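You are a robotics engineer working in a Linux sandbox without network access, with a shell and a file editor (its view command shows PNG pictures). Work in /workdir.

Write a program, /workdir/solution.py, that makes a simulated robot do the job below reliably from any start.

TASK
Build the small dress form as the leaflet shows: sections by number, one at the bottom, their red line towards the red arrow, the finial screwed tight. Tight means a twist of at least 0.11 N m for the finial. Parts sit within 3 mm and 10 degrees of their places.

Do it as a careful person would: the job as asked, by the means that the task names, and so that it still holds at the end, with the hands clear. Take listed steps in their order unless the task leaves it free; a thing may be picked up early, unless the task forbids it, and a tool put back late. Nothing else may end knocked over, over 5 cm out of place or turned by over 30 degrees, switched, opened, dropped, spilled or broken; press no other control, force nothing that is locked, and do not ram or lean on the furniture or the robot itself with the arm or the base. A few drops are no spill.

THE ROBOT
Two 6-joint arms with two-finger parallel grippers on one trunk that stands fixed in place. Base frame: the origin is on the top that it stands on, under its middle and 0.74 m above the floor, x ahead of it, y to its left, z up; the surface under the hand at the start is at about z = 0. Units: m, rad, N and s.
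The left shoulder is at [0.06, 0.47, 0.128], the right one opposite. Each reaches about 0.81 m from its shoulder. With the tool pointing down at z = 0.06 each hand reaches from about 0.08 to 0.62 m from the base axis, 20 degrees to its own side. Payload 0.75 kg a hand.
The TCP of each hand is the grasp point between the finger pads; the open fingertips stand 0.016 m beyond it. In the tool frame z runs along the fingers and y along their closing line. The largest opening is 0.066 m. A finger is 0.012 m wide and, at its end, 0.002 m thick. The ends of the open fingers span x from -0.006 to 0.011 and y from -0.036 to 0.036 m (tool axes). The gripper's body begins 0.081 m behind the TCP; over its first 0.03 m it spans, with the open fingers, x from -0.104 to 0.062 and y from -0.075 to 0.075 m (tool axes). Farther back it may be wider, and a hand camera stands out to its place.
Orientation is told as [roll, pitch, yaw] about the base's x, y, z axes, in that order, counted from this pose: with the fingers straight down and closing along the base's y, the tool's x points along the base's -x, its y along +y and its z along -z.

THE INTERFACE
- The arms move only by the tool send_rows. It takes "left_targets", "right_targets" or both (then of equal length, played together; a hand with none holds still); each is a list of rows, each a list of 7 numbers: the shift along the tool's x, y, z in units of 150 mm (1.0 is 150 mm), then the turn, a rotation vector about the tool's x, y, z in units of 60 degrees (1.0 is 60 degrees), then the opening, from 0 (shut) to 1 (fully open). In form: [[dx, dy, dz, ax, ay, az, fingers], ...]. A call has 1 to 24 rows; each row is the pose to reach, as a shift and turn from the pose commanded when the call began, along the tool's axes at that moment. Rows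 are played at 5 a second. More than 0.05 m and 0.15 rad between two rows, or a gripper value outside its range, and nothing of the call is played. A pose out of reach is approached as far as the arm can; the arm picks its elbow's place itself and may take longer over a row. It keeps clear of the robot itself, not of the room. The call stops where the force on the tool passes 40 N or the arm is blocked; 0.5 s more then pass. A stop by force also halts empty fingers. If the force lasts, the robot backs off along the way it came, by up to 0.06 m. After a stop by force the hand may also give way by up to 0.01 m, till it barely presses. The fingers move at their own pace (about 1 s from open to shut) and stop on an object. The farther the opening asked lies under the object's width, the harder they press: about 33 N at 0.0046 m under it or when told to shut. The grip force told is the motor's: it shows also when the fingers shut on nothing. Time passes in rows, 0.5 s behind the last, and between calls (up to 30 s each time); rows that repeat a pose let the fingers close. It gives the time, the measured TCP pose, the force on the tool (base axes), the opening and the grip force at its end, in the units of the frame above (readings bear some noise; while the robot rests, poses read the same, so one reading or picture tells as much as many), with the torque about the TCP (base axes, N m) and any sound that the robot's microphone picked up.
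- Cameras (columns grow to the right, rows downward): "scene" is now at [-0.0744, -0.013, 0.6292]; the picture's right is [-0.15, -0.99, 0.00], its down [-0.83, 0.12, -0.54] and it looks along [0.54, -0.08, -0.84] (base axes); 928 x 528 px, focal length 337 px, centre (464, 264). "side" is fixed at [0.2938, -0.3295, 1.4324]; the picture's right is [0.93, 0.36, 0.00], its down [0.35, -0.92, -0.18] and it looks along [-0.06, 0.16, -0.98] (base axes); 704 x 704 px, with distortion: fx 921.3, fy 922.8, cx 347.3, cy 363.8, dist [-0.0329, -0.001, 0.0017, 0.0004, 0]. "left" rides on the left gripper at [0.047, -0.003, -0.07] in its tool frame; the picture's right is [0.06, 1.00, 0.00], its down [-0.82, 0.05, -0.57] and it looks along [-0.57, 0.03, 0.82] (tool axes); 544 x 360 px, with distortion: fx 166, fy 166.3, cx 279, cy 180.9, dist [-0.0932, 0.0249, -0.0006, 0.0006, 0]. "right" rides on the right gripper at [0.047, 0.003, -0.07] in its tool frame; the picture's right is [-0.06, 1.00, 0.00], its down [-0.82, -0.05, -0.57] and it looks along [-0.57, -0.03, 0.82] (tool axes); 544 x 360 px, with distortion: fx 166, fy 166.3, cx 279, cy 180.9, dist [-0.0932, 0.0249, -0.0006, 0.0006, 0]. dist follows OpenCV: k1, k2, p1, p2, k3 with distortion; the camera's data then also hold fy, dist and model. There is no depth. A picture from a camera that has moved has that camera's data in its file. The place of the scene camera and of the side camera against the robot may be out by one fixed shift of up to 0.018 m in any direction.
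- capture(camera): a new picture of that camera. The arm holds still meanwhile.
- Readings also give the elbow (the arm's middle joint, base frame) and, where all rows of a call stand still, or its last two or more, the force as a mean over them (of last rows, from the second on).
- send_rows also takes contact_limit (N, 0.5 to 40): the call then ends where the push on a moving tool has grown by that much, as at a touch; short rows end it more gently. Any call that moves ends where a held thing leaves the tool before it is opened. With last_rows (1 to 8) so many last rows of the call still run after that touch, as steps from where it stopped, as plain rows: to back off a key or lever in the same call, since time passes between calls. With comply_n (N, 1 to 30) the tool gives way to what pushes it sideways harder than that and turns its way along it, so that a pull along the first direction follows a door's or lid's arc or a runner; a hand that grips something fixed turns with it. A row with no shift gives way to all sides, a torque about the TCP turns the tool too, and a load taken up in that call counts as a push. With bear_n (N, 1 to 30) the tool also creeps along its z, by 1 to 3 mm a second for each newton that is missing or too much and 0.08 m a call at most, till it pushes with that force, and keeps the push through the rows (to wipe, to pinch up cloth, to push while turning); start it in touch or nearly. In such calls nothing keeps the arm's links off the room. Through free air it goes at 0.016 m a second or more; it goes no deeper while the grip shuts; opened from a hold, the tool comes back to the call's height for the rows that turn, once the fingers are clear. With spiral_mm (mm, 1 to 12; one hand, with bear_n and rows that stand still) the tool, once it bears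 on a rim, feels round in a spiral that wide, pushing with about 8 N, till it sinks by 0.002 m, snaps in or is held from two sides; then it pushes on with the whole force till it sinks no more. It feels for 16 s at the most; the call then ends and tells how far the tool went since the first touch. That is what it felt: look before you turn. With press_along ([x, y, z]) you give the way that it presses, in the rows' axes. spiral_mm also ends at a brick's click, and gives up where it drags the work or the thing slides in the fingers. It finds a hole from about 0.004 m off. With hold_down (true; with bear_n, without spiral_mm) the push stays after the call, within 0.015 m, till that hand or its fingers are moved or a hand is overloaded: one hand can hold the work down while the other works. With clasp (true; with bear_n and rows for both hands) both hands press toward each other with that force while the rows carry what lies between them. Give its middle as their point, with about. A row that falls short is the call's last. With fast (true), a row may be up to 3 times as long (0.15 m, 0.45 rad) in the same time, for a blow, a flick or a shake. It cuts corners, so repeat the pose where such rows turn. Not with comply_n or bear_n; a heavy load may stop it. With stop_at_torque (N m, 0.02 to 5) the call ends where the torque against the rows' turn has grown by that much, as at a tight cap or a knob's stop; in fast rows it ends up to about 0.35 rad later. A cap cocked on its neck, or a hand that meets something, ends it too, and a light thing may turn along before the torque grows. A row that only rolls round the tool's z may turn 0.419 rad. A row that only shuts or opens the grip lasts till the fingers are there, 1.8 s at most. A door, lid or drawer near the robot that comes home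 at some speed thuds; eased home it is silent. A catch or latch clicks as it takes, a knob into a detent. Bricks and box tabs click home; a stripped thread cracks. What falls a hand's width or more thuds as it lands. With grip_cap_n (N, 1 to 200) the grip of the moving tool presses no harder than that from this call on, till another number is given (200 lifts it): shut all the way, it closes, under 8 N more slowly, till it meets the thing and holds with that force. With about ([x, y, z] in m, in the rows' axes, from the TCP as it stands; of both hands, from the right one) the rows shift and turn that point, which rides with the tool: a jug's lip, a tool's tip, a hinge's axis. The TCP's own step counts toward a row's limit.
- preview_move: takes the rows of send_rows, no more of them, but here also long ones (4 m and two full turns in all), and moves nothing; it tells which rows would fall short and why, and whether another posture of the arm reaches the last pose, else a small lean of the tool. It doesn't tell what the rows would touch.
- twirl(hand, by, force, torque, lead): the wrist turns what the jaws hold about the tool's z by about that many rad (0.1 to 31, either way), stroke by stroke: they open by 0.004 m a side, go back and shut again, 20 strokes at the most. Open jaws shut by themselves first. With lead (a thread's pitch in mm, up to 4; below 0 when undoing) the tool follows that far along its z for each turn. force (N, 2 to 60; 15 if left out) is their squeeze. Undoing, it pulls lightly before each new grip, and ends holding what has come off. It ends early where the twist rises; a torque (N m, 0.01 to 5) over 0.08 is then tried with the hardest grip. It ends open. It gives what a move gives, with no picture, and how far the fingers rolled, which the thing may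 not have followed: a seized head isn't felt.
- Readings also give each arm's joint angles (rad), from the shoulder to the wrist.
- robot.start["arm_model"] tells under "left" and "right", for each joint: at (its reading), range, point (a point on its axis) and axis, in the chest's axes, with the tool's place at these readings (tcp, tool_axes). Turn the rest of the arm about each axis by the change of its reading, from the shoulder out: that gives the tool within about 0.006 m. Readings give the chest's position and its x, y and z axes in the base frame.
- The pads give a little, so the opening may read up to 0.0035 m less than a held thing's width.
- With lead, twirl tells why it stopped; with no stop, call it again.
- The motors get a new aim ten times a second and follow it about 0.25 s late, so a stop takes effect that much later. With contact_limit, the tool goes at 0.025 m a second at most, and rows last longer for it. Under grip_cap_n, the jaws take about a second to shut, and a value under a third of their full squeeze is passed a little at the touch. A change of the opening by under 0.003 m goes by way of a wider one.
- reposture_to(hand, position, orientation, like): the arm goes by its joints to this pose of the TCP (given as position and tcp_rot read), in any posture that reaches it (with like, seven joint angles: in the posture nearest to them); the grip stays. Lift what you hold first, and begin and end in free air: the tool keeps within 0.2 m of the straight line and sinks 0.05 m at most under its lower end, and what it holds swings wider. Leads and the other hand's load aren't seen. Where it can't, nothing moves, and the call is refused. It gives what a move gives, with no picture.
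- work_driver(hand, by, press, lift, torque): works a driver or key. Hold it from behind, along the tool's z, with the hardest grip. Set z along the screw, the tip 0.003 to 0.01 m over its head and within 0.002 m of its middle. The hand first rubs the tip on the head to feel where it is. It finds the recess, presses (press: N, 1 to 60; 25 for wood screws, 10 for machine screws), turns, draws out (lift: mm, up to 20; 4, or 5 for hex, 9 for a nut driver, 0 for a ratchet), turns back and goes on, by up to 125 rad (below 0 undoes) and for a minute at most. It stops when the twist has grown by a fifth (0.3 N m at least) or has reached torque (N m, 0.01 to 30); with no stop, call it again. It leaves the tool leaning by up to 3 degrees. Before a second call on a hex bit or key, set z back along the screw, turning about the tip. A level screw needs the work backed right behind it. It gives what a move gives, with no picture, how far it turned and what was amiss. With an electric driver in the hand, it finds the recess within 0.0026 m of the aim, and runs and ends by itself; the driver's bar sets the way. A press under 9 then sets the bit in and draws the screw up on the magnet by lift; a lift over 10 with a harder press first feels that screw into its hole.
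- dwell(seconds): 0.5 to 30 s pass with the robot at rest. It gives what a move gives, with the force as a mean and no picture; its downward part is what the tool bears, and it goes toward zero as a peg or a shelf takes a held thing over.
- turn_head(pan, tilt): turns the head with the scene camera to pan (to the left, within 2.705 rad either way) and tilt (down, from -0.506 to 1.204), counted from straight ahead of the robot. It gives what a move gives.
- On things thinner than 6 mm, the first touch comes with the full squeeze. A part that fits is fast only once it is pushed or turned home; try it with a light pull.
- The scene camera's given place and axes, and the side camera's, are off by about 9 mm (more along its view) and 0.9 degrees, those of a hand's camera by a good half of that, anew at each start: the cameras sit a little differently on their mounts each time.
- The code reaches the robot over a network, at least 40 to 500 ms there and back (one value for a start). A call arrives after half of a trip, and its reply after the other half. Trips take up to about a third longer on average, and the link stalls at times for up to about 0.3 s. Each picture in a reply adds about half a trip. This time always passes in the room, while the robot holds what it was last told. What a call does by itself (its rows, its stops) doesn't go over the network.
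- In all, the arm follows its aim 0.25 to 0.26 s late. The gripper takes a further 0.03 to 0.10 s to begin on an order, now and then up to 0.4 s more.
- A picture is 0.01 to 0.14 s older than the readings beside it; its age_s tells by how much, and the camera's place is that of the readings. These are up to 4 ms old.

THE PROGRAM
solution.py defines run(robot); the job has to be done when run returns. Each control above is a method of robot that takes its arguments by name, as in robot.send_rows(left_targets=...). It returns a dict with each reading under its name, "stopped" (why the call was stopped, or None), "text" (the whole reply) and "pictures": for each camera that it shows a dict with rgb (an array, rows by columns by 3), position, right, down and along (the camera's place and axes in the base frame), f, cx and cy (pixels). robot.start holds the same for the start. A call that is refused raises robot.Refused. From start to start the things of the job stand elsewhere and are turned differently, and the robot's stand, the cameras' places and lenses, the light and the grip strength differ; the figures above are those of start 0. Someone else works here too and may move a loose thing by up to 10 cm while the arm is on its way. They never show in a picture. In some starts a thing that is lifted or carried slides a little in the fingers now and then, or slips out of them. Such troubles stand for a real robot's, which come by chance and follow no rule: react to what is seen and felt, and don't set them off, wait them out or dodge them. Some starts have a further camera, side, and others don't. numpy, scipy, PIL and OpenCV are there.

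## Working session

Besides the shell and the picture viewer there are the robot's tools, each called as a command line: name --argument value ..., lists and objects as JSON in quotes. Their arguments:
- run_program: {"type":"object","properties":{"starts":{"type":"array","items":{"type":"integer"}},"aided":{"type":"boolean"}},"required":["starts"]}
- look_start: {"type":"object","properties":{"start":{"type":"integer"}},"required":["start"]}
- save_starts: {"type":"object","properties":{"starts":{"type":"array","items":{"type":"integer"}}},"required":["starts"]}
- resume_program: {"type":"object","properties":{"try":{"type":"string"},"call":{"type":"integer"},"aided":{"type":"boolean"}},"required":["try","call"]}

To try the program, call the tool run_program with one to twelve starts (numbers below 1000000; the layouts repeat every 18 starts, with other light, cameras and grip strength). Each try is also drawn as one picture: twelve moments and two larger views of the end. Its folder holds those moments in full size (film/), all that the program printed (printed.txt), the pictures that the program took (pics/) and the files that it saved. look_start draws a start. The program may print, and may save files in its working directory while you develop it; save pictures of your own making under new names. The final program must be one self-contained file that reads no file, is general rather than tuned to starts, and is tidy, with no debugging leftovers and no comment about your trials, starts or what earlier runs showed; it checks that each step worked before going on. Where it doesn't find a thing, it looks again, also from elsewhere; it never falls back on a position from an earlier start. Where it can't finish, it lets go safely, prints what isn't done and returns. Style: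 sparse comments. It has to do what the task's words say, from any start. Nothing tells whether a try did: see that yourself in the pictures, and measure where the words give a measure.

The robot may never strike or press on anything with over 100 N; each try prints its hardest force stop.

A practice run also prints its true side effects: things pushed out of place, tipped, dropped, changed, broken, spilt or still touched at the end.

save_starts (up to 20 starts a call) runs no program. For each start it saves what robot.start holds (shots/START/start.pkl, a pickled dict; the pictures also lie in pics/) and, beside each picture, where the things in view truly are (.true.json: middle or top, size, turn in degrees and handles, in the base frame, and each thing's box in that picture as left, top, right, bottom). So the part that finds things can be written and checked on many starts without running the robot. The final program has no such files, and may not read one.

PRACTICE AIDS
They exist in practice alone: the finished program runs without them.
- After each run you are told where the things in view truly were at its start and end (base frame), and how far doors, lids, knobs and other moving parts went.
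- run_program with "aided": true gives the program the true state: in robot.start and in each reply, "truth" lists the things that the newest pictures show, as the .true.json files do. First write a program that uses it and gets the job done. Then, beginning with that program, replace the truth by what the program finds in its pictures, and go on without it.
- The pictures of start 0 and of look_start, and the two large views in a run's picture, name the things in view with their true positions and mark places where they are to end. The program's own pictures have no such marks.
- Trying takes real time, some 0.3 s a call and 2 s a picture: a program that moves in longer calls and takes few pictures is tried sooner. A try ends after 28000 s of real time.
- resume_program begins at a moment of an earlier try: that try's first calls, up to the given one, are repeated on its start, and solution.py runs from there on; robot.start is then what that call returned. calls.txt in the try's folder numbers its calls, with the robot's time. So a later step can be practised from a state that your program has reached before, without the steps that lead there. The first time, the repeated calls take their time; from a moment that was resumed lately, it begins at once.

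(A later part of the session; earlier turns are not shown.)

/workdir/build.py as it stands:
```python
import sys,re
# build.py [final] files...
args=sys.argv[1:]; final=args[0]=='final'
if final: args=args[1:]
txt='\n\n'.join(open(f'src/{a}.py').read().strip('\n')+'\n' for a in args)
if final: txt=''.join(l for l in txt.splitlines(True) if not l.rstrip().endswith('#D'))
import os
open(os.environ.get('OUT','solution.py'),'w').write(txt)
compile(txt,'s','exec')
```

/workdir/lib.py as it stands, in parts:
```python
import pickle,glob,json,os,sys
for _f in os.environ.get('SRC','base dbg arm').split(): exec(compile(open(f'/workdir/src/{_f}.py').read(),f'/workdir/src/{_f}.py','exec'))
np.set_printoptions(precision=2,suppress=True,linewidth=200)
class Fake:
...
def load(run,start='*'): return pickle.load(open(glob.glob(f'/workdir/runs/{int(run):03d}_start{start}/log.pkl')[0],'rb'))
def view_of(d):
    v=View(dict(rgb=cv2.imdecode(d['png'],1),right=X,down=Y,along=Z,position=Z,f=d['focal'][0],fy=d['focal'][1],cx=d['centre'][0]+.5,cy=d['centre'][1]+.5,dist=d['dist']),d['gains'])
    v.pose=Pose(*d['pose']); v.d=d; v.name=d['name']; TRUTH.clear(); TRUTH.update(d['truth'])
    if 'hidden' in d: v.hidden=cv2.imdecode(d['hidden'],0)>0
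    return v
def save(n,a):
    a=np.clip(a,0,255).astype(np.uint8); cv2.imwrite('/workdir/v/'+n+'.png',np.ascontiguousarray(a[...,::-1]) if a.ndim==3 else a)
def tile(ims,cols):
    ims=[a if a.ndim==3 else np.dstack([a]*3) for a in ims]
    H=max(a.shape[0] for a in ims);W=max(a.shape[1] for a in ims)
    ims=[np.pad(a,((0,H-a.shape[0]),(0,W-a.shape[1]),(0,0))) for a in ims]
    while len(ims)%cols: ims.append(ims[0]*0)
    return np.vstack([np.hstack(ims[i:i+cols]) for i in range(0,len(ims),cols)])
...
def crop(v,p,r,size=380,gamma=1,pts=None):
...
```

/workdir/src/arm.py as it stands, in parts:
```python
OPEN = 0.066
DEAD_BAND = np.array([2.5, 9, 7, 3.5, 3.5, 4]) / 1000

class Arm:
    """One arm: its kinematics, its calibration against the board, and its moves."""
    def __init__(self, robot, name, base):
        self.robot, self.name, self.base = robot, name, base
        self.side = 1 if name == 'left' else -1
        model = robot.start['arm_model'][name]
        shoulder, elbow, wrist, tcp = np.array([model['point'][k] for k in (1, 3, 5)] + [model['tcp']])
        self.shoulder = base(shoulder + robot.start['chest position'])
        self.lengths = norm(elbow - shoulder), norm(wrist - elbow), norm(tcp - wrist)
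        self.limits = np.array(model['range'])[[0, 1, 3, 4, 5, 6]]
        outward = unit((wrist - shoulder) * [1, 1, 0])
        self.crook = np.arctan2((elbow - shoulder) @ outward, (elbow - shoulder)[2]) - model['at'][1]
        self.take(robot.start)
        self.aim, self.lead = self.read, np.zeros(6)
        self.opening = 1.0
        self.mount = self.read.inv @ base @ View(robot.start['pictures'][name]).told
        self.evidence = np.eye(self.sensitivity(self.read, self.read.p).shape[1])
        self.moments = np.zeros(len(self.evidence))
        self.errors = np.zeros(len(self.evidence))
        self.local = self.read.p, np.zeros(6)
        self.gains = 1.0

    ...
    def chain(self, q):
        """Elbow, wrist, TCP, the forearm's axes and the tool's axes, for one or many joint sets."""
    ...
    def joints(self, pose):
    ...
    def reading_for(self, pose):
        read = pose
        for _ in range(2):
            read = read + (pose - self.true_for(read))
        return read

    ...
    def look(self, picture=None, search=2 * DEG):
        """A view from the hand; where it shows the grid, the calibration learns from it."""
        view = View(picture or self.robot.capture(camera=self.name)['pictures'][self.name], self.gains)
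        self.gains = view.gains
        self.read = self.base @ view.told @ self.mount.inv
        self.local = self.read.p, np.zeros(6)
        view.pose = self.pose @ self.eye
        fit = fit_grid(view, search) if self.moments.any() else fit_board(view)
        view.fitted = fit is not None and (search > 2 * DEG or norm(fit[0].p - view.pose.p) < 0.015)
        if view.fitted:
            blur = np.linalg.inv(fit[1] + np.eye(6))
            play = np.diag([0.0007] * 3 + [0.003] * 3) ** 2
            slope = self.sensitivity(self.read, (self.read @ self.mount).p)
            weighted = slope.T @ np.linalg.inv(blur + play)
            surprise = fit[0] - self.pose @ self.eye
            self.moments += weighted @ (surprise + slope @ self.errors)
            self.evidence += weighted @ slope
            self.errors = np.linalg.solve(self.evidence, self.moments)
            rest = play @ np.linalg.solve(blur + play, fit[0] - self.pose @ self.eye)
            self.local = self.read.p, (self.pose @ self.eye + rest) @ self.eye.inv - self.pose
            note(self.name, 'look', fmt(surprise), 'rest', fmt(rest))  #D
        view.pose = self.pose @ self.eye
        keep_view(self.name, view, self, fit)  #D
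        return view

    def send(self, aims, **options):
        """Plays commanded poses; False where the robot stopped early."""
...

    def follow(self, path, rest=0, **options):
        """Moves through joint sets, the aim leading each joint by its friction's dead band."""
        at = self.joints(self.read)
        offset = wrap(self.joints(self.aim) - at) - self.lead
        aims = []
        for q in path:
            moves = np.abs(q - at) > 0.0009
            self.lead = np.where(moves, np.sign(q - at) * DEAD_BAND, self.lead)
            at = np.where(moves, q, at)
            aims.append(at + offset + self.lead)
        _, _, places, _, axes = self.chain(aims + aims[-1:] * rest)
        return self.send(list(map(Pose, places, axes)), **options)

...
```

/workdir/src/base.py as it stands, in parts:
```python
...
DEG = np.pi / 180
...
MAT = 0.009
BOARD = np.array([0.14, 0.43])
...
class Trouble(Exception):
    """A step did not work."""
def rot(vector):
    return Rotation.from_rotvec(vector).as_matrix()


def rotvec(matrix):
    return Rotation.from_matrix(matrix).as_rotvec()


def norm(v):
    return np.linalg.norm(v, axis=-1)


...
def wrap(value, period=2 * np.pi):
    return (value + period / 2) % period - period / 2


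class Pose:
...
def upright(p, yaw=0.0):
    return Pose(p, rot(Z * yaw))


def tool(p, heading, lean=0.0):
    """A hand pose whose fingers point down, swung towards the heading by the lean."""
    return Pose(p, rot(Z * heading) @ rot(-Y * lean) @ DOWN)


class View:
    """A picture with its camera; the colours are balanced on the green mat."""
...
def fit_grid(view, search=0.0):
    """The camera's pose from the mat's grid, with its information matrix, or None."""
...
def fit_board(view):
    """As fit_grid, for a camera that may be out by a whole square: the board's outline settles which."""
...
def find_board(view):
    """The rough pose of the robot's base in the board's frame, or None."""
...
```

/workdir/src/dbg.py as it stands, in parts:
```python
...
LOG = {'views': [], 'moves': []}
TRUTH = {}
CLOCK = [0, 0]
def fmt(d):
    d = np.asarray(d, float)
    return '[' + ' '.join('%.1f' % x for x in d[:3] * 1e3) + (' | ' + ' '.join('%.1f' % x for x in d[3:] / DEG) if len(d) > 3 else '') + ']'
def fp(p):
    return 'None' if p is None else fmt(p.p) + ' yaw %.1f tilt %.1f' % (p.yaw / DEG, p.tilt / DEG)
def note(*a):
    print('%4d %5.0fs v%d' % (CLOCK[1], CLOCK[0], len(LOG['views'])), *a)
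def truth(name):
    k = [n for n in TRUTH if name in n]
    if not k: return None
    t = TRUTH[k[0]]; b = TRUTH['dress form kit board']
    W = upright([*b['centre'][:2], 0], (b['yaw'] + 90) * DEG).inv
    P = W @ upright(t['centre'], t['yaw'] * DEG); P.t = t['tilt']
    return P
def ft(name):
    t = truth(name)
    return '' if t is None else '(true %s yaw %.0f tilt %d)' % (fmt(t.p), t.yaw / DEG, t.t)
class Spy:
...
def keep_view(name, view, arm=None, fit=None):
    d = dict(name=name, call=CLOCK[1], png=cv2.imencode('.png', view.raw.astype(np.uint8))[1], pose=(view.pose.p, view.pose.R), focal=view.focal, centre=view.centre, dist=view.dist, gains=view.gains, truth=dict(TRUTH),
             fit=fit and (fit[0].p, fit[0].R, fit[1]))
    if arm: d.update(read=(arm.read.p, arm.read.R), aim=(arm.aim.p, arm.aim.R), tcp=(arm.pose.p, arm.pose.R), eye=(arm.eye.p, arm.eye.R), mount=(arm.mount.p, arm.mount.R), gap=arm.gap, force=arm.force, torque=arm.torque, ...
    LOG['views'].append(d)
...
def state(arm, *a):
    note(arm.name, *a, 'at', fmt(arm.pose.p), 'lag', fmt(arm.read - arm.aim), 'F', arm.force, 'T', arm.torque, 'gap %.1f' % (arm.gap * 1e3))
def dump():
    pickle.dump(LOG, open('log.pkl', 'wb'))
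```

View /workdir/v/a.png

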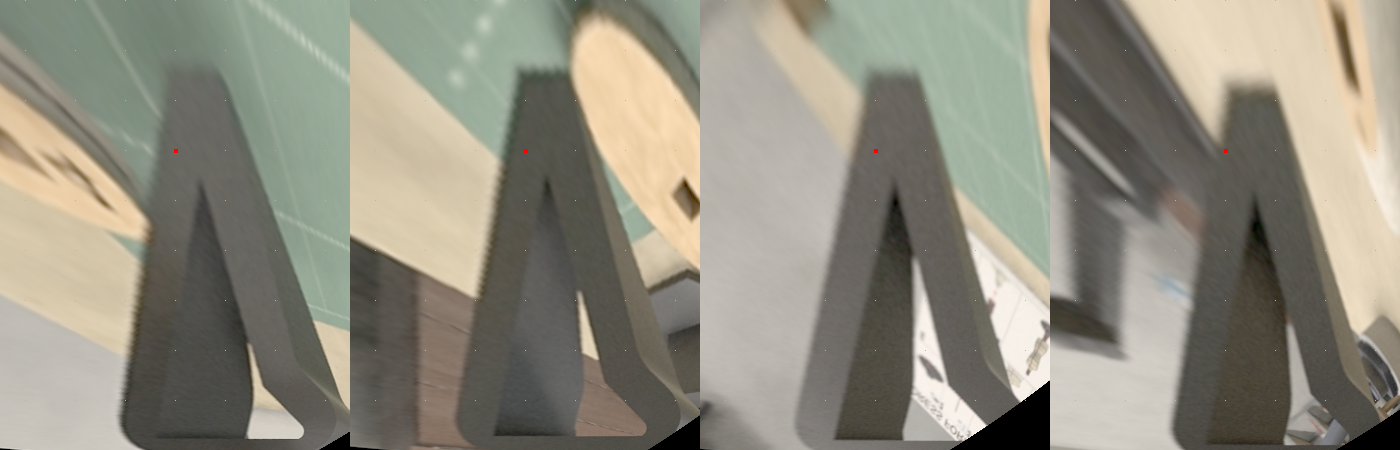

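```bash
cd /workdir
python3 - <<'E'
import re
s=open('/workdir/src/arm.py').read()
s=s.replace("DEAD_BAND = np.array([2.5, 9, 7, 3.5, 3.5, 4]) / 1000","PAD = Pose([0.0035, 0, 0.008])\nDEAD_BAND = np.array([1, 6, 4, 2, 2, 2]) / 1000")
s=s.replace("        self.read = self.base @ view.told @ self.mount.inv\n","")
s=s.replace("        self.opening = 1.0\n","        self.opening = 1.0\n        self.load = self.in_hand = None\n")
i=s.index("    def follow(")
s=s[:i]+'''    def follow(self, path, rest=3, **options):
        """Moves through joint sets, the aim leading each joint by its friction's dead band."""
        at = self.joints(self.read)
        offset = wrap(self.joints(self.aim) - at) - self.lead
        aims = []
        for q in path:
            moves = np.abs(q - at) > 0.0009
            self.lead = np.where(moves, np.sign(q - at) * DEAD_BAND, self.lead)
            at = np.where(moves, q, at)
            aims.append(at + offset + self.lead)
        _, _, places, _, axes = self.chain(aims + aims[-1:] * rest)
        return self.send(list(map(Pose, places, axes)), **options)

    def line(self, *poses, speed=0.1, **options):
        at, path = self.read, []
        for pose in poses:
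            step = self.reading_for(pose) - at
            count = int(max(norm(step[:3]) / (0.2 * speed), norm(step[3:]) / 0.1)) + 1
            path += [self.joints(at + step * (k + 1) / count) for k in range(count)]
            at = at + step
        return self.follow(path, **options)

    def settle(self, pose, within=0.001):
        """Trims what friction and sag leave over; the height matters less than the place."""
        for _ in range(5):
            miss = pose - self.pose
            if norm(miss[:2]) < within and abs(miss[2]) < 0.002 and norm(miss[3:]) < DEG:
                break
            self.line(self.pose + miss * np.r_[1, 1, abs(miss[2]) > 0.001, [norm(miss[3:]) > 0.5 * DEG] * 3])
        note(self.name, '  settle', _, fmt(self.pose - pose))  #D

    def sweep(self, route, **options):
        q = np.vstack([np.linspace(a, b, 400) for a, b in zip(route, route[1:])])
        _, _, places, _, axes = self.chain(q)
        turns = norm(rotvec(axes[1:] @ axes[:-1].transpose(0, 2, 1)))
        cost = np.r_[0, np.cumsum(np.maximum(norm(np.diff(places, axis=0)) / 0.035, turns / 0.11))]
        stops = np.linspace(0, cost[-1], int(cost[-1]) + 2)[1:]
        return self.follow(q[np.searchsorted(cost, stops - 1e-9)], **options)

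    def grip(self, width, **options):
        self.opening = float(np.clip(width / OPEN, 0, 1))
        self.send([self.aim] * 2, **options)
'''
open('/workdir/src/arm.py','w').write(s)
E
cat > src/kit.py <<'E'
class Part:
    """A piece of the kit. Its rings are (height, half length, back, front) about its hole, in mm."""

    def __init__(self, name, rings, digit=None):
        self.name, self.digit = name, digit
        self.rings = np.array([ring + ring[-1:] * (4 - len(ring)) for ring in rings]) / 1000
        self.height = self.rings[-1, 0]
        self.rings[:, 0] -= self.height / 2
        self.reach, back, front = self.rings[:, 1:].max(0)
        self.width = back + front
        self.hold = np.array([0, (back - front) / 2, max(0.012 - self.height / 2, 0.002)])
        self.cloud = np.vstack([self.ring(k, 16) for k in (0, -1)])
        self.pose = None

    def ring(self, index, count):
        z, half, back, front = self.rings[index]
        angle = np.linspace(0, 2 * np.pi, count, endpoint=False)
        way = np.c_[np.cos(angle), np.sin(angle)]
        x, y = way.T / np.linalg.norm(way, 2.4 if self.digit else 2, axis=1)
        return np.c_[x * half, y * np.where(y > 0, back, front), np.full(count, z)]


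def kit():
    """The parts in the leaflet's order."""
    faces = [(40, 28, 25), (42.5, 30.5, 26.7), (39, 26, 25.7), (31, 20, 22), (33, 20.7, 23.5), (38.5, 24, 33.2),
             (42.5, 25, 26), (17.7, 16, 14.5)]
    sections = [Part(f'section {k}', [(0, *faces[k - 1])] + [(8, 45, 24, 24)] * (k == 7) + [(22, *faces[k])], k)
                for k in range(1, 8)]
    return [Part('pole', [(0, 5), (247, 5)]), Part('spacer', [(0, 15), (40, 15)]), *sections,
            Part('neck piece', [(0, 13.5), (18, 12)]), Part('finial', [(0, 13.5), (32, 13.5)])]
E
cat > src/plan.py <<'E'
def block(*spans):
    return np.array(list(itertools.product(*[np.linspace(a, b, int((b - a) / 18) + 2) for a, b in spans]))) / 1000


HAND = np.vstack([block((-20, 20), (-75, 75), (-110, -81)), block((35, 62), (-14, 14), (-100, -73)),
                  block((-105, -88), (-21, 21), (-130, -96)), block((-80, -30), (-21, 21), (-140, -105)),
                  block((-35, 35), (-40, 40), (-190, -120))])
FINGER = np.array([(x, y, z) for z in range(16, -80, -12) for y in (0, 7 - z / 4)
                   for x in (-5 + z / 6, 13 - z / 3.5)]) / 1000


def post(a, b, radius, top):
    """An obstacle: all that lies within a radius of a level segment and below a top."""
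    return [*a[:2], *b[:2], radius, top]


def distance(points, posts):
    """From each point to the nearest obstacle."""
    least = np.full(points.shape[:-1], 1.0)
    for ax, ay, bx, by, radius, top in posts:
        x, y, u, v = points[..., 0] - ax, points[..., 1] - ay, bx - ax, by - ay
        share = np.clip((x * u + y * v) / (u * u + v * v + 1e-9), 0, 1)
        least = np.minimum(least, np.maximum(np.hypot(x - share * u, y - share * v) - radius, points[..., 2] - top))
    return least


def footprint(part, pose):
    points = pose(part.cloud)
    middle = points.mean(0)
    axes = np.linalg.svd((points - middle)[:, :2], full_matrices=False)[2]
    long, short = np.abs((points - middle)[:, :2] @ axes.T).max(0)
    half = axes[0] * max(long - short, 0)
    return post(middle[:2] - half, middle[:2] + half, short + 0.002, points[:, 2].max())


def floor(points):
    return np.where((np.abs(points[..., :2]) < BOARD).all(-1), MAT, 0.0)


def clearance(arm, q, posts, gap=OPEN, carried=None, ground=0.01):
    """The room around the arm for each joint set; the table counts as farther off by ground."""
    elbow, wrist, tcp, _, axes = arm.chain(np.atleast_2d(q))
    finger = FINGER + Y * gap / 2
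    cloud = np.vstack([HAND, finger, finger * [1, -1, 1]] + ([] if carried is None else [carried]))
    points = np.einsum('kij,nj->kni', axes, cloud) + tcp[:, None]
    links = np.concatenate([np.linspace(elbow, wrist, 10, axis=1), (elbow + arm.shoulder)[:, None] / 2], 1)
    return np.min([distance(points, posts).min(1), (points[..., 2] - floor(points)).min(1) + ground,
                   distance(links, posts).min(1) - 0.04,
                   distance(points, [post(arm.shoulder, arm.shoulder, 0.05, 0.16)]).min(1)], axis=0)


def passable(arm, poses, posts, gap=OPEN):
    """The least room along a row of nearby poses; below zero where the joints cannot follow it."""
    if min(map(arm.slack, poses)) < 0.03:
        return -1.0
    q = np.array([arm.joints(pose) for pose in poses])
    return clearance(arm, q, posts, gap).min() if np.abs(np.diff(q, axis=0)).max(initial=0) < 1.5 else -1.0


def route(arm, goal, posts):
    """Joint sets that lead to a true pose with room to spare."""
    start, end = arm.joints(arm.pose), arm.joints(goal)
    carried = arm.load and arm.in_hand(arm.load.cloud)
    room = lambda q: clearance(arm, q, posts, arm.gap, carried, 0.0)
    first, last = room([start, end])
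    pace = np.array([0.4, 0.4, 0.35, 0.15, 0.2, 0.1])

    def lifted(pose, rise, pull):
        return arm.joints(pose + (Z * rise + (arm.shoulder - pose.p) * [pull, pull, 0]))

    def shortfall(stops):
        q = np.vstack([np.linspace(a, b, int(norm((b - a) * pace) / 0.015) + 2) for a, b in zip(stops, stops[1:])])
        gone = np.r_[0, np.cumsum(norm(np.diff(q, axis=0) * pace))]
        wanted = np.minimum(np.minimum(first + 0.1 * gone, last + 0.1 * (gone[-1] - gone)) - 0.003, 0.025)
        return (wanted - room(q)).max()

    random = np.random.default_rng(0)
    routes = [[start, end]]
    for _ in range(150):
        a, b = [lifted(pose, random.uniform(0, 0.2), random.uniform(-0.1, 0.5)) for pose in (arm.pose, goal)]
        between = a + (b - a) * random.uniform(0, 1, 6)
        stops = [[a], [b], [a, b], [between], [a, between, b]][random.integers(5)]
        if all((q > arm.limits[:, 0] + 0.15).all() and (q < arm.limits[:, 1] - 0.15).all()
               and q[2] > arm.crook + 0.35 and q[4] > 0.3 for q in stops):
            routes.append([start, *stops, end])
    best = 0.015, None
    for stops in sorted(routes, key=lambda stops: norm(np.diff(stops, axis=0) * pace).sum()):
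        best = min(best, (shortfall(stops), stops), key=lambda b: b[0])
        if best[0] <= 0:
            break
    if best[0] > 0: note('route shortfall', best[0], first, last)  #D
    if best[1] is None:
        raise Trouble(f'there is no free way for the {arm.name} arm')
    shifts = np.linspace(arm.joints(arm.read) - start, arm.joints(arm.reading_for(goal)) - end, len(best[1]))
    return best[1] + shifts
E
cat > src/job.py <<'E'
def grasp(part, turn, lean):
    """A hand pose in the part's frame."""
    return tool(part.hold, turn, lean) @ PAD.inv


def raised(pose, rise):
    return pose + Z * rise


class Job:
    def __init__(self, robot):
        self.robot = robot
        self.parts = kit()
        self.pole = self.parts[0]
        self.built = []
        self.arms = []

    def posts(self, arm, without=()):
        """All that this arm must keep clear of."""
        base, socket = arm.base.p, self.socket.p
        found = [post(socket, socket, 0.068, 0.025), post(socket, socket, 0.022, socket[2]),
                 post(self.holder, self.holder, 0.03, 0.044), post(base - 0.1 * X, base - 0.04 * X, 0.05, 0.7)]
        found += [post([0.24 + 0.05 * k, -0.23], [0.24 + 0.05 * k, 0.27], 0.07, 0.08 + 0.1 * k) for k in range(3)]
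        found += [footprint(part, part.pose) for part in self.parts
                  if part.pose and part is not arm.load and part not in without]
        return found + [post(other.shoulder, other.pose.p, 0.08, 0.7) for other in self.arms if other is not arm]

    def go(self, arm, pose, **options):
        if not arm.sweep(route(arm, pose, self.posts(arm)), **options):
            raise Trouble(f'the {arm.name} arm was stopped on its way')

    def park(self, arm):
        home = tool((arm.shoulder + [0.25, 0.03 * arm.side, 0]) * [1, 1, 0] + 0.24 * Z, 0)
        if norm(arm.pose.p - home.p) > 0.05:
            self.go(arm, home, rest=0)

    def calibrate(self, arm):
        for x, y, z, heading, lean in ((-0.03, 0.32, 0.13, -70, 0), (-0.05, 0.3, 0.13, 90, 0), (-0.03, 0.3, 0.13, 180, 0),
                                       (-0.07, 0.2, 0.12, 90, 45), (-0.07, 0.03, 0.12, 90, 40), (-0.07, 0.05, 0.27, 90, 40)):
            self.go(arm, tool([x, y * arm.side, z], -arm.side * heading * DEG, lean * DEG))
            arm.look(search=6 * DEG)

    def begin(self):
        self.robot.turn_head(pan=0.0, tilt=1.1)
        view = View(self.robot.capture(camera='scene')['pictures']['scene'])
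        base = find_board(view)
        view.pose = base @ view.told
        self.head = view.pose = fit_board(view)[0]
        keep_view('scene', view)  #D
        self.socket, self.holder = upright([-0.05, 0, 0.043], -90 * DEG), np.array([0.07, 0.16, 0.044])
        self.pole.pose = upright([0.07, 0.16, MAT + self.pole.height / 2], -90 * DEG)
        self.pole.hold = Z * (0.058 - self.pole.height / 2)
        self.arms = [Arm(self.robot, name, base) for name in ('left', 'right')]
        for arm in self.arms:
            arm.look(self.robot.start['pictures'][arm.name], search=6 * DEG)
        for arm in self.arms:
            self.park(arm)
        self.survey()
        for arm in self.arms[::-1]:
            self.use(arm)
            self.calibrate(arm)

    def use(self, arm):
        for other in self.arms:
            if other is not arm:
                self.park(other)

    def scene(self):
        view = View(self.robot.capture(camera='scene')['pictures']['scene'])
        view.pose = self.head
        fit = fit_grid(view)
        if fit:
            self.head = view.pose = fit[0]
        keep_view('scene', view)  #D
        return view

    def survey(self):
        self.scene()
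        for part in self.parts[1:]:
            if part not in self.built:
                part.pose = true_pose(part)

    def inspect(self, arm, part):
        arm.look()
        LOG['views'][-1]['what'] = ('inspect', part.name)  #D
        part.pose = true_pose(part)

    def seat(self, part):
        """Where a part belongs."""
        below = self.parts[1:self.parts.index(part)]
        rise = -0.023 if part is self.pole else sum(p.height for p in below)
        return raised(self.socket, rise + part.height / 2)

    def fitting_grasps(self, arm, part):
        """The grasps with which this arm can bring the part down the pole, the most upright first."""
        seat = self.seat(part)
        rise = 0.04 if part is self.pole else self.seat(self.pole).p[2] + (self.pole.height + part.height) / 2 + 0.02 - seat.p[2]
        posts = self.posts(arm, self.parts)[:-1] + [post(seat.p, seat.p, 0.007, 0.267)] * (part is not self.pole)
        for lean in (24, 30, 36, 46, 56) if part is not self.pole else (56,):
            hand = grasp(part, (1 - arm.side) * 90 * DEG, lean * DEG)
            if passable(arm, [raised(seat @ hand, r) for r in np.linspace(0, rise, 6)], posts) > 0.012:
                yield hand, lean * DEG
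                return

    def can_pick(self, arm, part, hand):
        return passable(arm, [hand, raised(hand, 0.025), raised(hand, 0.05)], self.posts(arm, [part])[:-1]) > 0.004

    def plans(self, part):
        """Ways to take the part up, as (arm, hand pose in the part's frame, where to set it down first or None)."""
        pose = part.pose
        level = pose.tilt < 4 * DEG
        turns = (0, 180) if part.digit or not level else range(0, 360, 90 if part is self.pole else 20)
        for arm in sorted(self.arms, key=lambda arm: norm(arm.shoulder - pose.p)):
            for final, lean in self.fitting_grasps(arm, part):
                best = (self.socket @ final).R
                hands = [grasp(part, turn * DEG, lean) for turn in turns] if not part.digit else [final]
                for hand in sorted(hands, key=lambda hand: norm(rotvec((pose @ hand).R @ best.T))):
                    if level and self.can_pick(arm, part, pose @ hand):
                        yield arm, hand, None
                posts = self.posts(arm, [part])[:-1]
                spots = [upright([x, y * arm.side, MAT + part.height / 2], self.socket.yaw + turn * DEG)
                         for x in np.arange(-0.09, 0.1, 0.03) for y in np.arange(-0.06, 0.37, 0.03) for turn in range(-60, 61, 20)]
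                spots = [spot for spot in spots if distance(spot(part.cloud), posts).min() > 0.015]
                spots.sort(key=lambda spot: norm((spot - (self.socket + Y * arm.side * 0.12)) * [1, 1, 0, 0, 0, 0.1]))
                spots = (spot for spot in spots if self.can_pick(arm, part, spot @ final))
                spots = list(itertools.islice(spots, 12))
                for slant in (0, 15, -15, 30, -34, 45, -45, 56):
                    for turn in sorted(turns, key=lambda turn: abs(arm.joints(pose @ grasp(part, turn * DEG, slant * DEG))[5])):
                        hand = grasp(part, turn * DEG, slant * DEG)
                        if self.can_pick(arm, part, pose @ hand):
                            for spot in spots:
                                if not part.digit:
                                    spot = spot @ upright(np.zeros(3), (1 - arm.side) * 90 * DEG - turn * DEG)
                                if self.can_pick(arm, part, spot @ hand):
                                    yield arm, hand, spot
                                    break

    def fetch(self, part):
        for _ in range(8):
            t0 = time.time()  #D
            arm, hand, spot = next(self.plans(part))
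            note('plan', part.name, fp(part.pose), arm.name, 'lean %.0f' % (180 - hand.tilt / DEG), 'spot', fp(spot), '%.1fs' % (time.time() - t0))  #D
            self.use(arm)
            before = part.pose
            if part is self.pole:
                self.go(arm, before @ hand + Y * 0.05)
            else:
                self.go(arm, raised(before @ hand, 0.05))
            self.inspect(arm, part)
            if not part.digit:
                part.pose = Pose(part.pose.p, rot(np.cross(before.R[:, 2], part.pose.R[:, 2])) @ before.R)
            if norm((part.pose - before) * [1, 1, 1, 0.05, 0.05, 0.05]) > 0.012:
                continue
            target = part.pose @ hand
            if part is self.pole:
                arm.line(target + Y * 0.02, target, speed=0.05)
            else:
                arm.line(raised(target, 0.03), raised(target, 0.002), speed=0.06)
            arm.settle(target)
            arm.grip(0)
            arm.load, arm.in_hand = part, hand.inv
            state(arm, 'gripped')  #D
            arm.line(raised(arm.pose, 0.05), speed=0.06, rest=0)
            if spot is None:
                return arm
            self.go(arm, raised(spot @ hand, 0.04), rest=0)
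            arm.line(spot @ hand, speed=0.05)
            state(arm, 'set down', fmt(arm.pose - spot @ hand))  #D
            arm.grip(OPEN)
            arm.load, part.pose = None, spot
            arm.line(raised(spot @ hand, 0.05), rest=0)
        raise Trouble('no grip')

    def fit(self, part):
        arm = self.fetch(part)
        final, lean = next(self.fitting_grasps(arm, part))
        seat = self.seat(part)
        top = self.socket.p[2] if part is self.pole else 0.267
        rise = top + part.height / 2 - seat.p[2]
        if part is not self.pole:
            self.go(arm, raised(seat @ final, rise + 0.02) + Y * arm.side * 0.06)
            arm.look(); LOG['views'][-1]['what'] = ('beside', part.name)
            self.scene(); LOG['views'][-1]['what'] = ('beside', part.name)
        else:
            self.go(arm, raised(seat @ final, rise + 0.03))
        arm.line(raised(seat @ final, rise + 0.015), raised(seat @ final, rise + 0.007), speed=0.06)
        for k in range(3):
            arm.look(); LOG['views'][-1]['what'] = ('above', part.name)
            if k == 0:
                self.scene(); LOG['views'][-1]['what'] = ('above', part.name)
            P = true_pose(part)
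            note('in hand', fmt(P - arm.pose @ final.inv), ft(TN[part.name]), 'pole', ft('pole'), 'gap', arm.gap)
            tip = seat.p if part is self.pole else seat.p + (truth('pole').p - seat.p) * 2
            miss = (tip - P.p) * [1, 1, 0]
            if norm(miss) < (0.0005 if part is self.pole else 0.0012):
                break
            arm.settle(arm.pose + miss, 0.0005)
        at = arm.pose
        arm.line(raised(at, -0.02), speed=0.02)
        state(arm, 'probe', fmt(arm.pose - raised(at, -0.02)))
        if arm.pose.p[2] > at.p[2] - 0.014:
            arm.look(); self.scene()
            raise Trouble('blocked')
        end = Pose([*(seat @ final).p[:2], (seat @ final).p[2] - 0.002], final.R * 0 + (seat @ final).R)
        end.p[:2] = at.p[:2]
        arm.line(raised(end, min(0.015, arm.pose.p[2] - end.p[2])), speed=0.05, rest=0)
        state(arm, 'low', fmt(arm.pose - end))
        arm.line(raised(end, -0.002), speed=0.02)
        state(arm, 'seated', fmt(arm.pose - seat @ final))
        if part is self.parts[-1]:
            return self.screw(arm, part, final)
        arm.grip(OPEN)
        arm.load, part.pose = None, seat
        self.built.append(part)
        arm.line(arm.pose + (Y * arm.side * 0.075 + Z * 0.02), speed=0.08)
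        arm.look(); LOG['views'][-1]['what'] = ('placed', part.name)
        note('PLACED', part.name, ft(TN[part.name]), fmt(true_pose(part) - seat), 'pole', ft('pole'))

    def screw(self, arm, part, final):
        arm.look(); self.scene()


def main(robot):
    job = Job(robot)
    job.begin()
    for part in job.parts:
        job.fit(part)
E
cat >> src/dbg.py <<'E'
TN = {'pole': 'pole', 'spacer': 'spacer', 'neck piece': 'neck', 'finial': 'finial', **{f'section {k + 1}': n for k, n in enumerate('thigh hip belly waist rib bust shoulder'.split())}}
def true_pose(part):
    P = truth(TN[part.name])
    return P and P @ Pose([0, -part.hold[1], 0])
E
cat > src/x0.py <<'E'
def run(robot):
    try: main(Spy(robot))
    finally: dump()
E
python3 build.py base dbg arm kit plan job x0; python3 - <<'E'
import pickle,glob,json
j=json.load(open(glob.glob('/workdir/shots/2/**/*side.true.json',recursive=True)[0]))
for t in (j if isinstance(j,list) else j['things']):
    if t['name'] in('finial','square pole'): print(t)
E
awk '/^[0-9]|^start|^==/{printf "\n%s: ",$0} /section|spacer|finial|neck/{n=split($0,a,"]"); split(a[3],b," "); if(b[2]>2) printf "%s %s; ",$1,b[2]}' all.txt | head -20
```

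```text
{'name': 'square pole', 'centre': [0.402, 0.16, 0.133], 'size': [0.01, 0.01, 0.247], 'yaw': -90.0, 'tilt': 0, 'foot_top_z': [0.009, 0.256], 'box': [309, 220, 324, 290]}
{'name': 'finial', 'centre': [0.503, -0.324, 0.013], 'size': [0.027, 0.027, 0.032], 'yaw': 88.0, 'tilt': 91, 'foot_top_z': [0.0, 0.027], 'box': [601, 345, 622, 368]}
hip 16; bust 12; rib 18; wooden 90; bust 8; finial 91; finial 90; waist 13; finial 90; thigh 11; bust 11; finial 91; wooden 90; bust 13; rib 13; thigh 11; wooden 90; hip 8; finial 90; hip 10; thigh 12; neck 28; shoulder 11; 
```

```bash
cd /workdir && sed -i "s/'SRC','base dbg arm'/'SRC','base dbg arm kit plan job'/" lib.py && cat > dry.py <<'E'
from lib import *
def truths(s):
    T={}
    for f in glob.glob(f'/workdir/shots/{s}/**/*.true.json',recursive=True)+glob.glob(f'/workdir/shots/{s+18}/**/*.true.json',recursive=True):
        j=json.load(open(f)); j=j if isinstance(j,list) else j.get('things',j)
        for t in j: T[t['name']]=t
    return T
def send(self,aims,**o):
    for a,b in zip([self.aim]+aims,aims):
        d=a-b
        assert norm(d[:3])<0.05 and norm(d[3:])<0.15,(d,)
    self.aim=self.read=aims[-1]; CLOCK[0]+=len(aims)*.2+.8; CLOCK[1]+=1; return True
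Arm.send=send; DEAD_BAND*=0
import builtins,lib
lib.note=lambda *a: (print('  ',*a) if 'route' in a[0] else 0)
def make(s):
    TRUTH.clear();TRUTH.update(truths(s));CLOCK[:]=0,0
    f=Fake(s);j=Job(f);base=Pose([*-np.array(TRUTH['dress form kit board']['centre'][:2]),0])
    j.socket, j.holder = upright([-0.05, 0, 0.043], -90 * DEG), np.array([0.07, 0.16, 0.044])
    j.pole.hold = Z * (0.058 - j.pole.height / 2)
    j.arms=[Arm(f,n,base) for n in('left','right')]
    for p in j.parts:
        p.pose=true_pose(p)
        if p.pose is None: print('missing',p.name); continue
        t=truth(TN[p.name]).t*DEG
        if t>1: p.pose=Pose(p.pose.p,p.pose.R@rot(Y*t))
        elif t>0:
            out=X*np.sign(p.pose.p[0]) if abs(p.pose.p[0])-.14>abs(p.pose.p[1])-.43 else Y*np.sign(p.pose.p[1])
            R=p.pose.R if p.digit else upright(Z,np.arctan2(out[1],out[0])).R
            p.pose=Pose(p.pose.p,rot(np.cross(Z,out)*t)@R)
    return j
if __name__=='__main__':
  for s in map(int,sys.argv[1:]):
    j=make(s); out=[]
    try:
        for a in j.arms: j.park(a)
        Arm.look=lambda *a,**k:None
        for a in j.arms[::-1]: j.use(a); j.calibrate(a)
    except Trouble as e: print('  calib',e)
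    for p in j.parts:
        if p.pose is None: continue
        o=p.name[:2]+p.name[-1]+':'
        try:
          for k in range(3):
            t0=time.time();pl=next(j.plans(p),None)
            if pl is None: o+='NONE'+fp(p.pose); break
            arm,hand,spot=pl; j.use(arm); j.go(arm,raised(p.pose@hand,0.05) if p is not j.pole else p.pose@hand+Y*.05); arm.line(p.pose@hand); arm.load,arm.in_hand=p,hand.inv; arm.gap=p.width
            o+='%s%.0f'%(arm.name[0],180-hand.tilt/DEG)+('(%.0fs)'%(time.time()-t0) if time.time()-t0>2 else '')
            arm.line(raised(arm.pose,.05))
            if spot is None:
                final,lean=next(j.fitting_grasps(arm,p)); seat=j.seat(p)
                j.go(arm,raised(seat@final,(0.267 if p is not j.pole else .043)+p.height/2-seat.p[2]+.02)); arm.line(seat@final); arm.load=None;p.pose=seat; arm.gap=OPEN;arm.line(arm.pose+(Y*arm.side*.075+Z*.02)); break
            j.go(arm,raised(spot@hand,.04)); arm.load=None; p.pose=spot; arm.gap=OPEN; arm.line(raised(spot@hand,.05))
        except Trouble as e: o+=str(e)
        for a in j.arms: a.load=None
        p.pose=j.seat(p); out.append(o)
    print(s,' '.join(out),'%.0fs'%CLOCK[0])
E
time python3 dry.py $(seq 0 17)
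```

```text
0 poe:l56 spr:r56 se1:r0r56 se2:l0l56 se3:r56 se4:l0l30 se5:r30 se6:l24 se7:r24 nee:l24 fil:r24 345s
1 poe:l56 spr:NONE[167.0 -277.0 15.0] yaw 92.0 tilt 90.0 se1:r0r56 se2:l0l56 se3:r56 se4:l30 se5:r0r30 se6:l0l24 se7:r24 nee:l24 fil:r24 337s
2 poe:l56 spr:r56 se1:r56 se2:l0l56 se3:r56 se4:l30 se5:r30 se6:l0l24 se7:r24 nee:l24 fil:NONE[171.0 -324.0 13.0] yaw -92.0 tilt 91.0 310s
3 poe:l56 spr:r56 se1:r56 se2:l0l56 se3:r0r56 se4:NONE[151.1 300.6 18.0] yaw -174.9 tilt 13.0 se5:r30 se6:l24 se7:r24 nee:l24 fil:r45r24 318s
4 poe:l56 spr:r56 se1:r56 se2:l56 se3:r0r56 se4:l30 se5:r30 se6:l24 se7:r24 nee:l24 fil:NONE[161.0 -321.0 14.0] yaw 90.0 tilt 90.0 288s
5 poe:l56 spr:r56 se1:r15r56 se2:l0l56 se3:r0r56 se4:l30 se5:r30 se6:l24 se7:r24 nee:l24 fil:r24 347s
6 poe:l56 spr:NONE[166.0 -253.0 15.0] yaw 87.0 tilt 90.0 se1:r0r56 se2:l0l56 se3:r56 se4:l0l30 se5:r0r30 se6:l0l24 se7:r24 nee:l24 fil:r45r24 382s
7 poe:l56 spr:r56 se1:r0r56 se2:l0l56 se3:r56 se4:l30 se5:r30 se6:l24 se7:r24 nee:l24 fil:r24 343s
8 poe:l56 spr:r56 se1:r0r56 se2:l0l56 se3:r0r56 se4:l30 se5:r30 se6:l24 se7:r30 nee:l24 fil:r30 341s
9 poe:l56 spr:r56 se1:r56 se2:l56 se3:r0r56 se4:l30 se5:r0r30 se6:l0l24 se7:r24 nee:l24 fil:r24 353s
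10 poe:l56 spr:r45r56 se1:r0r56 se2:l56 se3:r0r56 se4:l30 se5:r30 se6:l24 se7:r30 nee:l24 fil:r30 345s
11 poe:l56 spr:r56 se1:r56 se2:l0l56 se3:r0r56 se4:l30 se5:r30 se6:l24 se7:r24 nee:l24 fil:r24 334s
12 poe:l56 spr:r56 se1:r56 se2:l15l56 se3:r56 se4:l0l30 se5:r30 se6:l24 se7:r24 nee:l24 fil:NONE[159.0 -363.0 14.0] yaw 92.0 tilt 90.0 318s
13 poe:l56 spr:r56 se1:r0r56 se2:l56 se3:r0r56 se4:l30 se5:r30 se6:l24 se7:r24 nee:l24 fil:r24 341s
14 poe:l56 spr:r56 se1:r56 se2:l0l56 se3:r0r56 se4:l30 se5:r30 se6:l24 se7:r24 nee:l24 fil:r24 338s
15 poe:l56 spr:r56 se1:r15r56 se2:l0l56 se3:r0r56 se4:l30 se5:r30 se6:l30 se7:r24 nee:l30 fil:r24 342s
16 poe:l56 spr:r56 se1:r56 se2:l56 se3:r56 se4:l56l30 se5:r30 se6:l24 se7:r24 nee:l45l24 fil:r24 325s
17 poe:l56 spr:r56 se1:r56 se2:l0l56 se3:r0r56 se4:l30 se5:r30 se6:l24 se7:r0r24 nee:l24 fil:r24 351s
real	1m56.775s
user	1m54.587s
sys	0m0.329s
```

run_program --starts '[8]' --aided true

```text
start 8: the program crashed; ended at 100 s after 52 calls; force stops 0; side effects: df pole is still touched; picture: runs/012_start8/film.png
truly, at the start (base frame, m): wooden spacer middle [0.201, -0.324, 0.029], turned 134.0 degrees; thigh section middle [0.355, -0.205, 0.02], turned 125.0 degrees; hip section middle [0.214, 0.233, 0.02], turned 115.0 degrees; belly section middle [0.349, -0.107, 0.02], turned 173.0 degrees; waist section middle [0.411, 0.461, 0.02], turned -82.0 degrees; rib section middle [0.257, -0.234, 0.02], turned -105.0 degrees; bust section middle [0.206, 0.386, 0.02], turned -168.0 degrees; shoulder section middle [0.197, -0.064, 0.02], turned -176.0 degrees; neck piece middle [0.352, 0.269, 0.018], turned -51.0 degrees; square pole middle [0.402, 0.21, 0.133], turned -90.0 degrees; finial middle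 [0.349, -0.311, 0.025], turned 42.0 degrees; form foot middle [0.282, 0.05, 0.026], turned -90.0 degrees; dress form kit board middle [0.332, 0.05, 0.022], turned -90.0 degrees
truly, at the end (base frame, m): wooden spacer middle [0.201, -0.324, 0.029], turned 134.0 degrees; thigh section middle [0.355, -0.205, 0.02], turned 125.0 degrees; hip section middle [0.214, 0.233, 0.02], turned 115.0 degrees; belly section middle [0.349, -0.107, 0.02], turned 173.0 degrees; waist section middle [0.411, 0.461, 0.02], turned -82.0 degrees; rib section middle [0.257, -0.234, 0.02], turned -105.0 degrees; bust section middle [0.206, 0.386, 0.02], turned -168.0 degrees; shoulder section middle [0.197, -0.064, 0.02], turned -176.0 degrees; neck piece middle [0.352, 0.269, 0.018], turned -51.0 degrees; square pole middle [0.283, 0.051, 0.166], turned -89.0 degrees; finial middle [0.349, -0.311, 0.025], turned 42.0 degrees; form foot middle [0.282, 0.05, 0.026], turned -90.0 degrees; dress form kit board middle [0.332, 0.05, 0.022], turned -90.0 degrees; dress form leaflet middle [0.62, -0.019, 0.133], turned -91.0 degrees
.0]
  24    52s v11 left look [-2.9 -1.2 -0.1 | 0.2 -0.3 -0.1] rest [-0.3 0.1 0.1 | 0.0 -0.0 -0.0]
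  26    57s v12 left look [-0.3 0.6 0.2 | -0.2 -0.1 -0.1] rest [-0.1 0.2 0.1 | -0.1 -0.0 -0.1]
  28    62s v13 left look [-1.6 4.6 -0.6 | 0.2 0.5 0.1] rest [-0.2 0.4 0.0 | -0.1 -0.1 -0.0]
  30    66s v14 left look [0.9 -0.7 -1.3 | 0.0 -0.1 0.0] rest [0.3 -0.1 -0.3 | -0.0 -0.1 -0.0]
  32    69s v15 left look [2.0 2.3 -0.3 | -0.4 0.1 -0.0] rest [0.4 0.7 0.1 | -0.1 0.0 0.1]
  32    69s v16 plan pole [70.0 160.0 132.5] yaw -90.0 tilt 0.0 left lean 56 spot None 0.0s
  34    73s v16 left look [-0.8 0.9 -1.3 | -0.0 -0.0 -0.2] rest [-0.3 0.2 -0.4 | -0.0 -0.1 -0.1]
  35    76s v17 left   settle 0 [-0.3 0.3 -0.0 | 0.2 0.2 0.2]
  36    78s v17 left gripped at [71.0 164.9 75.2] lag [-0.9 -1.7 1.0 | -0.1 0.0 -0.1] F [-5.7  2.7  2.4] T [ 0.06 -0.08  0.18] gap 9.2
  40    85s v17 left look [-0.4 -0.7 -0.2 | 0.0 -0.1 -0.1] rest [-0.2 -0.4 -0.2 | 0.0 -0.0 -0.0]
  41    85s v19 in hand [-0.9 1.3 -1.1 | 0.4 0.8 0.2] (true [-52.0 3.0 178.0] yaw -90 tilt 2) pole (true [-52.0 3.0 178.0] yaw -90 tilt 2) gap 0.0091
  45    92s v19 left   settle 4 [0.3 -0.3 -0.7 | 0.2 -0.0 -0.0]
  46    92s v19 left look [-0.2 -0.4 -0.2 | 0.1 -0.1 -0.1] rest [-0.1 -0.2 -0.2 | 0.0 -0.1 -0.1]
  46    92s v20 in hand [-1.1 0.8 -1.3 | 0.2 0.8 0.2] (true [-50.0 -1.0 177.0] yaw -90 tilt 1) pole (true [-50.0 -1.0 177.0] yaw -90 tilt 1) gap 0.0091
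  48    96s v20 left   settle 2 [-0.4 -0.0 0.2 | -0.2 -0.1 -0.2]
  49    96s v20 left look [0.1 -0.4 0.1 | -0.0 -0.0 -0.1] rest [0.1 -0.3 0.0 | -0.0 -0.0 -0.1]
  49    96s v21 in hand [-0.8 0.6 -0.9 | 0.5 0.9 0.4] (true [-50.0 0.0 178.0] yaw -90 tilt 2) pole (true [-50.0 0.0 178.0] yaw -90 tilt 2) gap 0.0091
  50    99s v21 left probe [2.0 -0.5 8.8 | -0.8 -0.4 0.8] at [-46.2 3.1 109.5] lag [1.6 -1.4 6.9 | -0.6 -0.5 0.2] F [1.2 0.8 6.9] T [ 0.02  0.06 -0.19] gap 9.1
  51    99s v21 left look [0.1 1.3 -0.7 | -0.3 -0.0 -0.1] rest [-0.0 1.0 -0.5 | -0.2 -0.0 -0.1]
Traceback (most recent call last):
  File "solution.py", line 816, in run
    try: main(Spy(robot))
         ~~~~^^^^^^^^^^^^
  File "solution.py", line 812, in main
    job.fit(part)
    ~~~~~~~^^^^^^
  File "solution.py", line 788, in fit
    raise Trouble('blocked')
<run_path>.Trouble: blocked
```

```bash
cd /workdir && cat > t5.py <<'E'
from lib import *
L=load(12)
V=[view_of(d) for d in L['views']]
S=[-0.05,0,0.05]
save('a',tile([V[20].rgb[::-1,::-1],crop(V[20],S,50,360,0.6),crop(V[21],S,50,360,0.6),V[16].rgb[::-1,::-1],crop(V[18],S,25,360,0.6),crop(V[22],[-0.05,0,.15],70,360,0.6)],3))
E
python3 t5.py
```

```text
(no output)
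```

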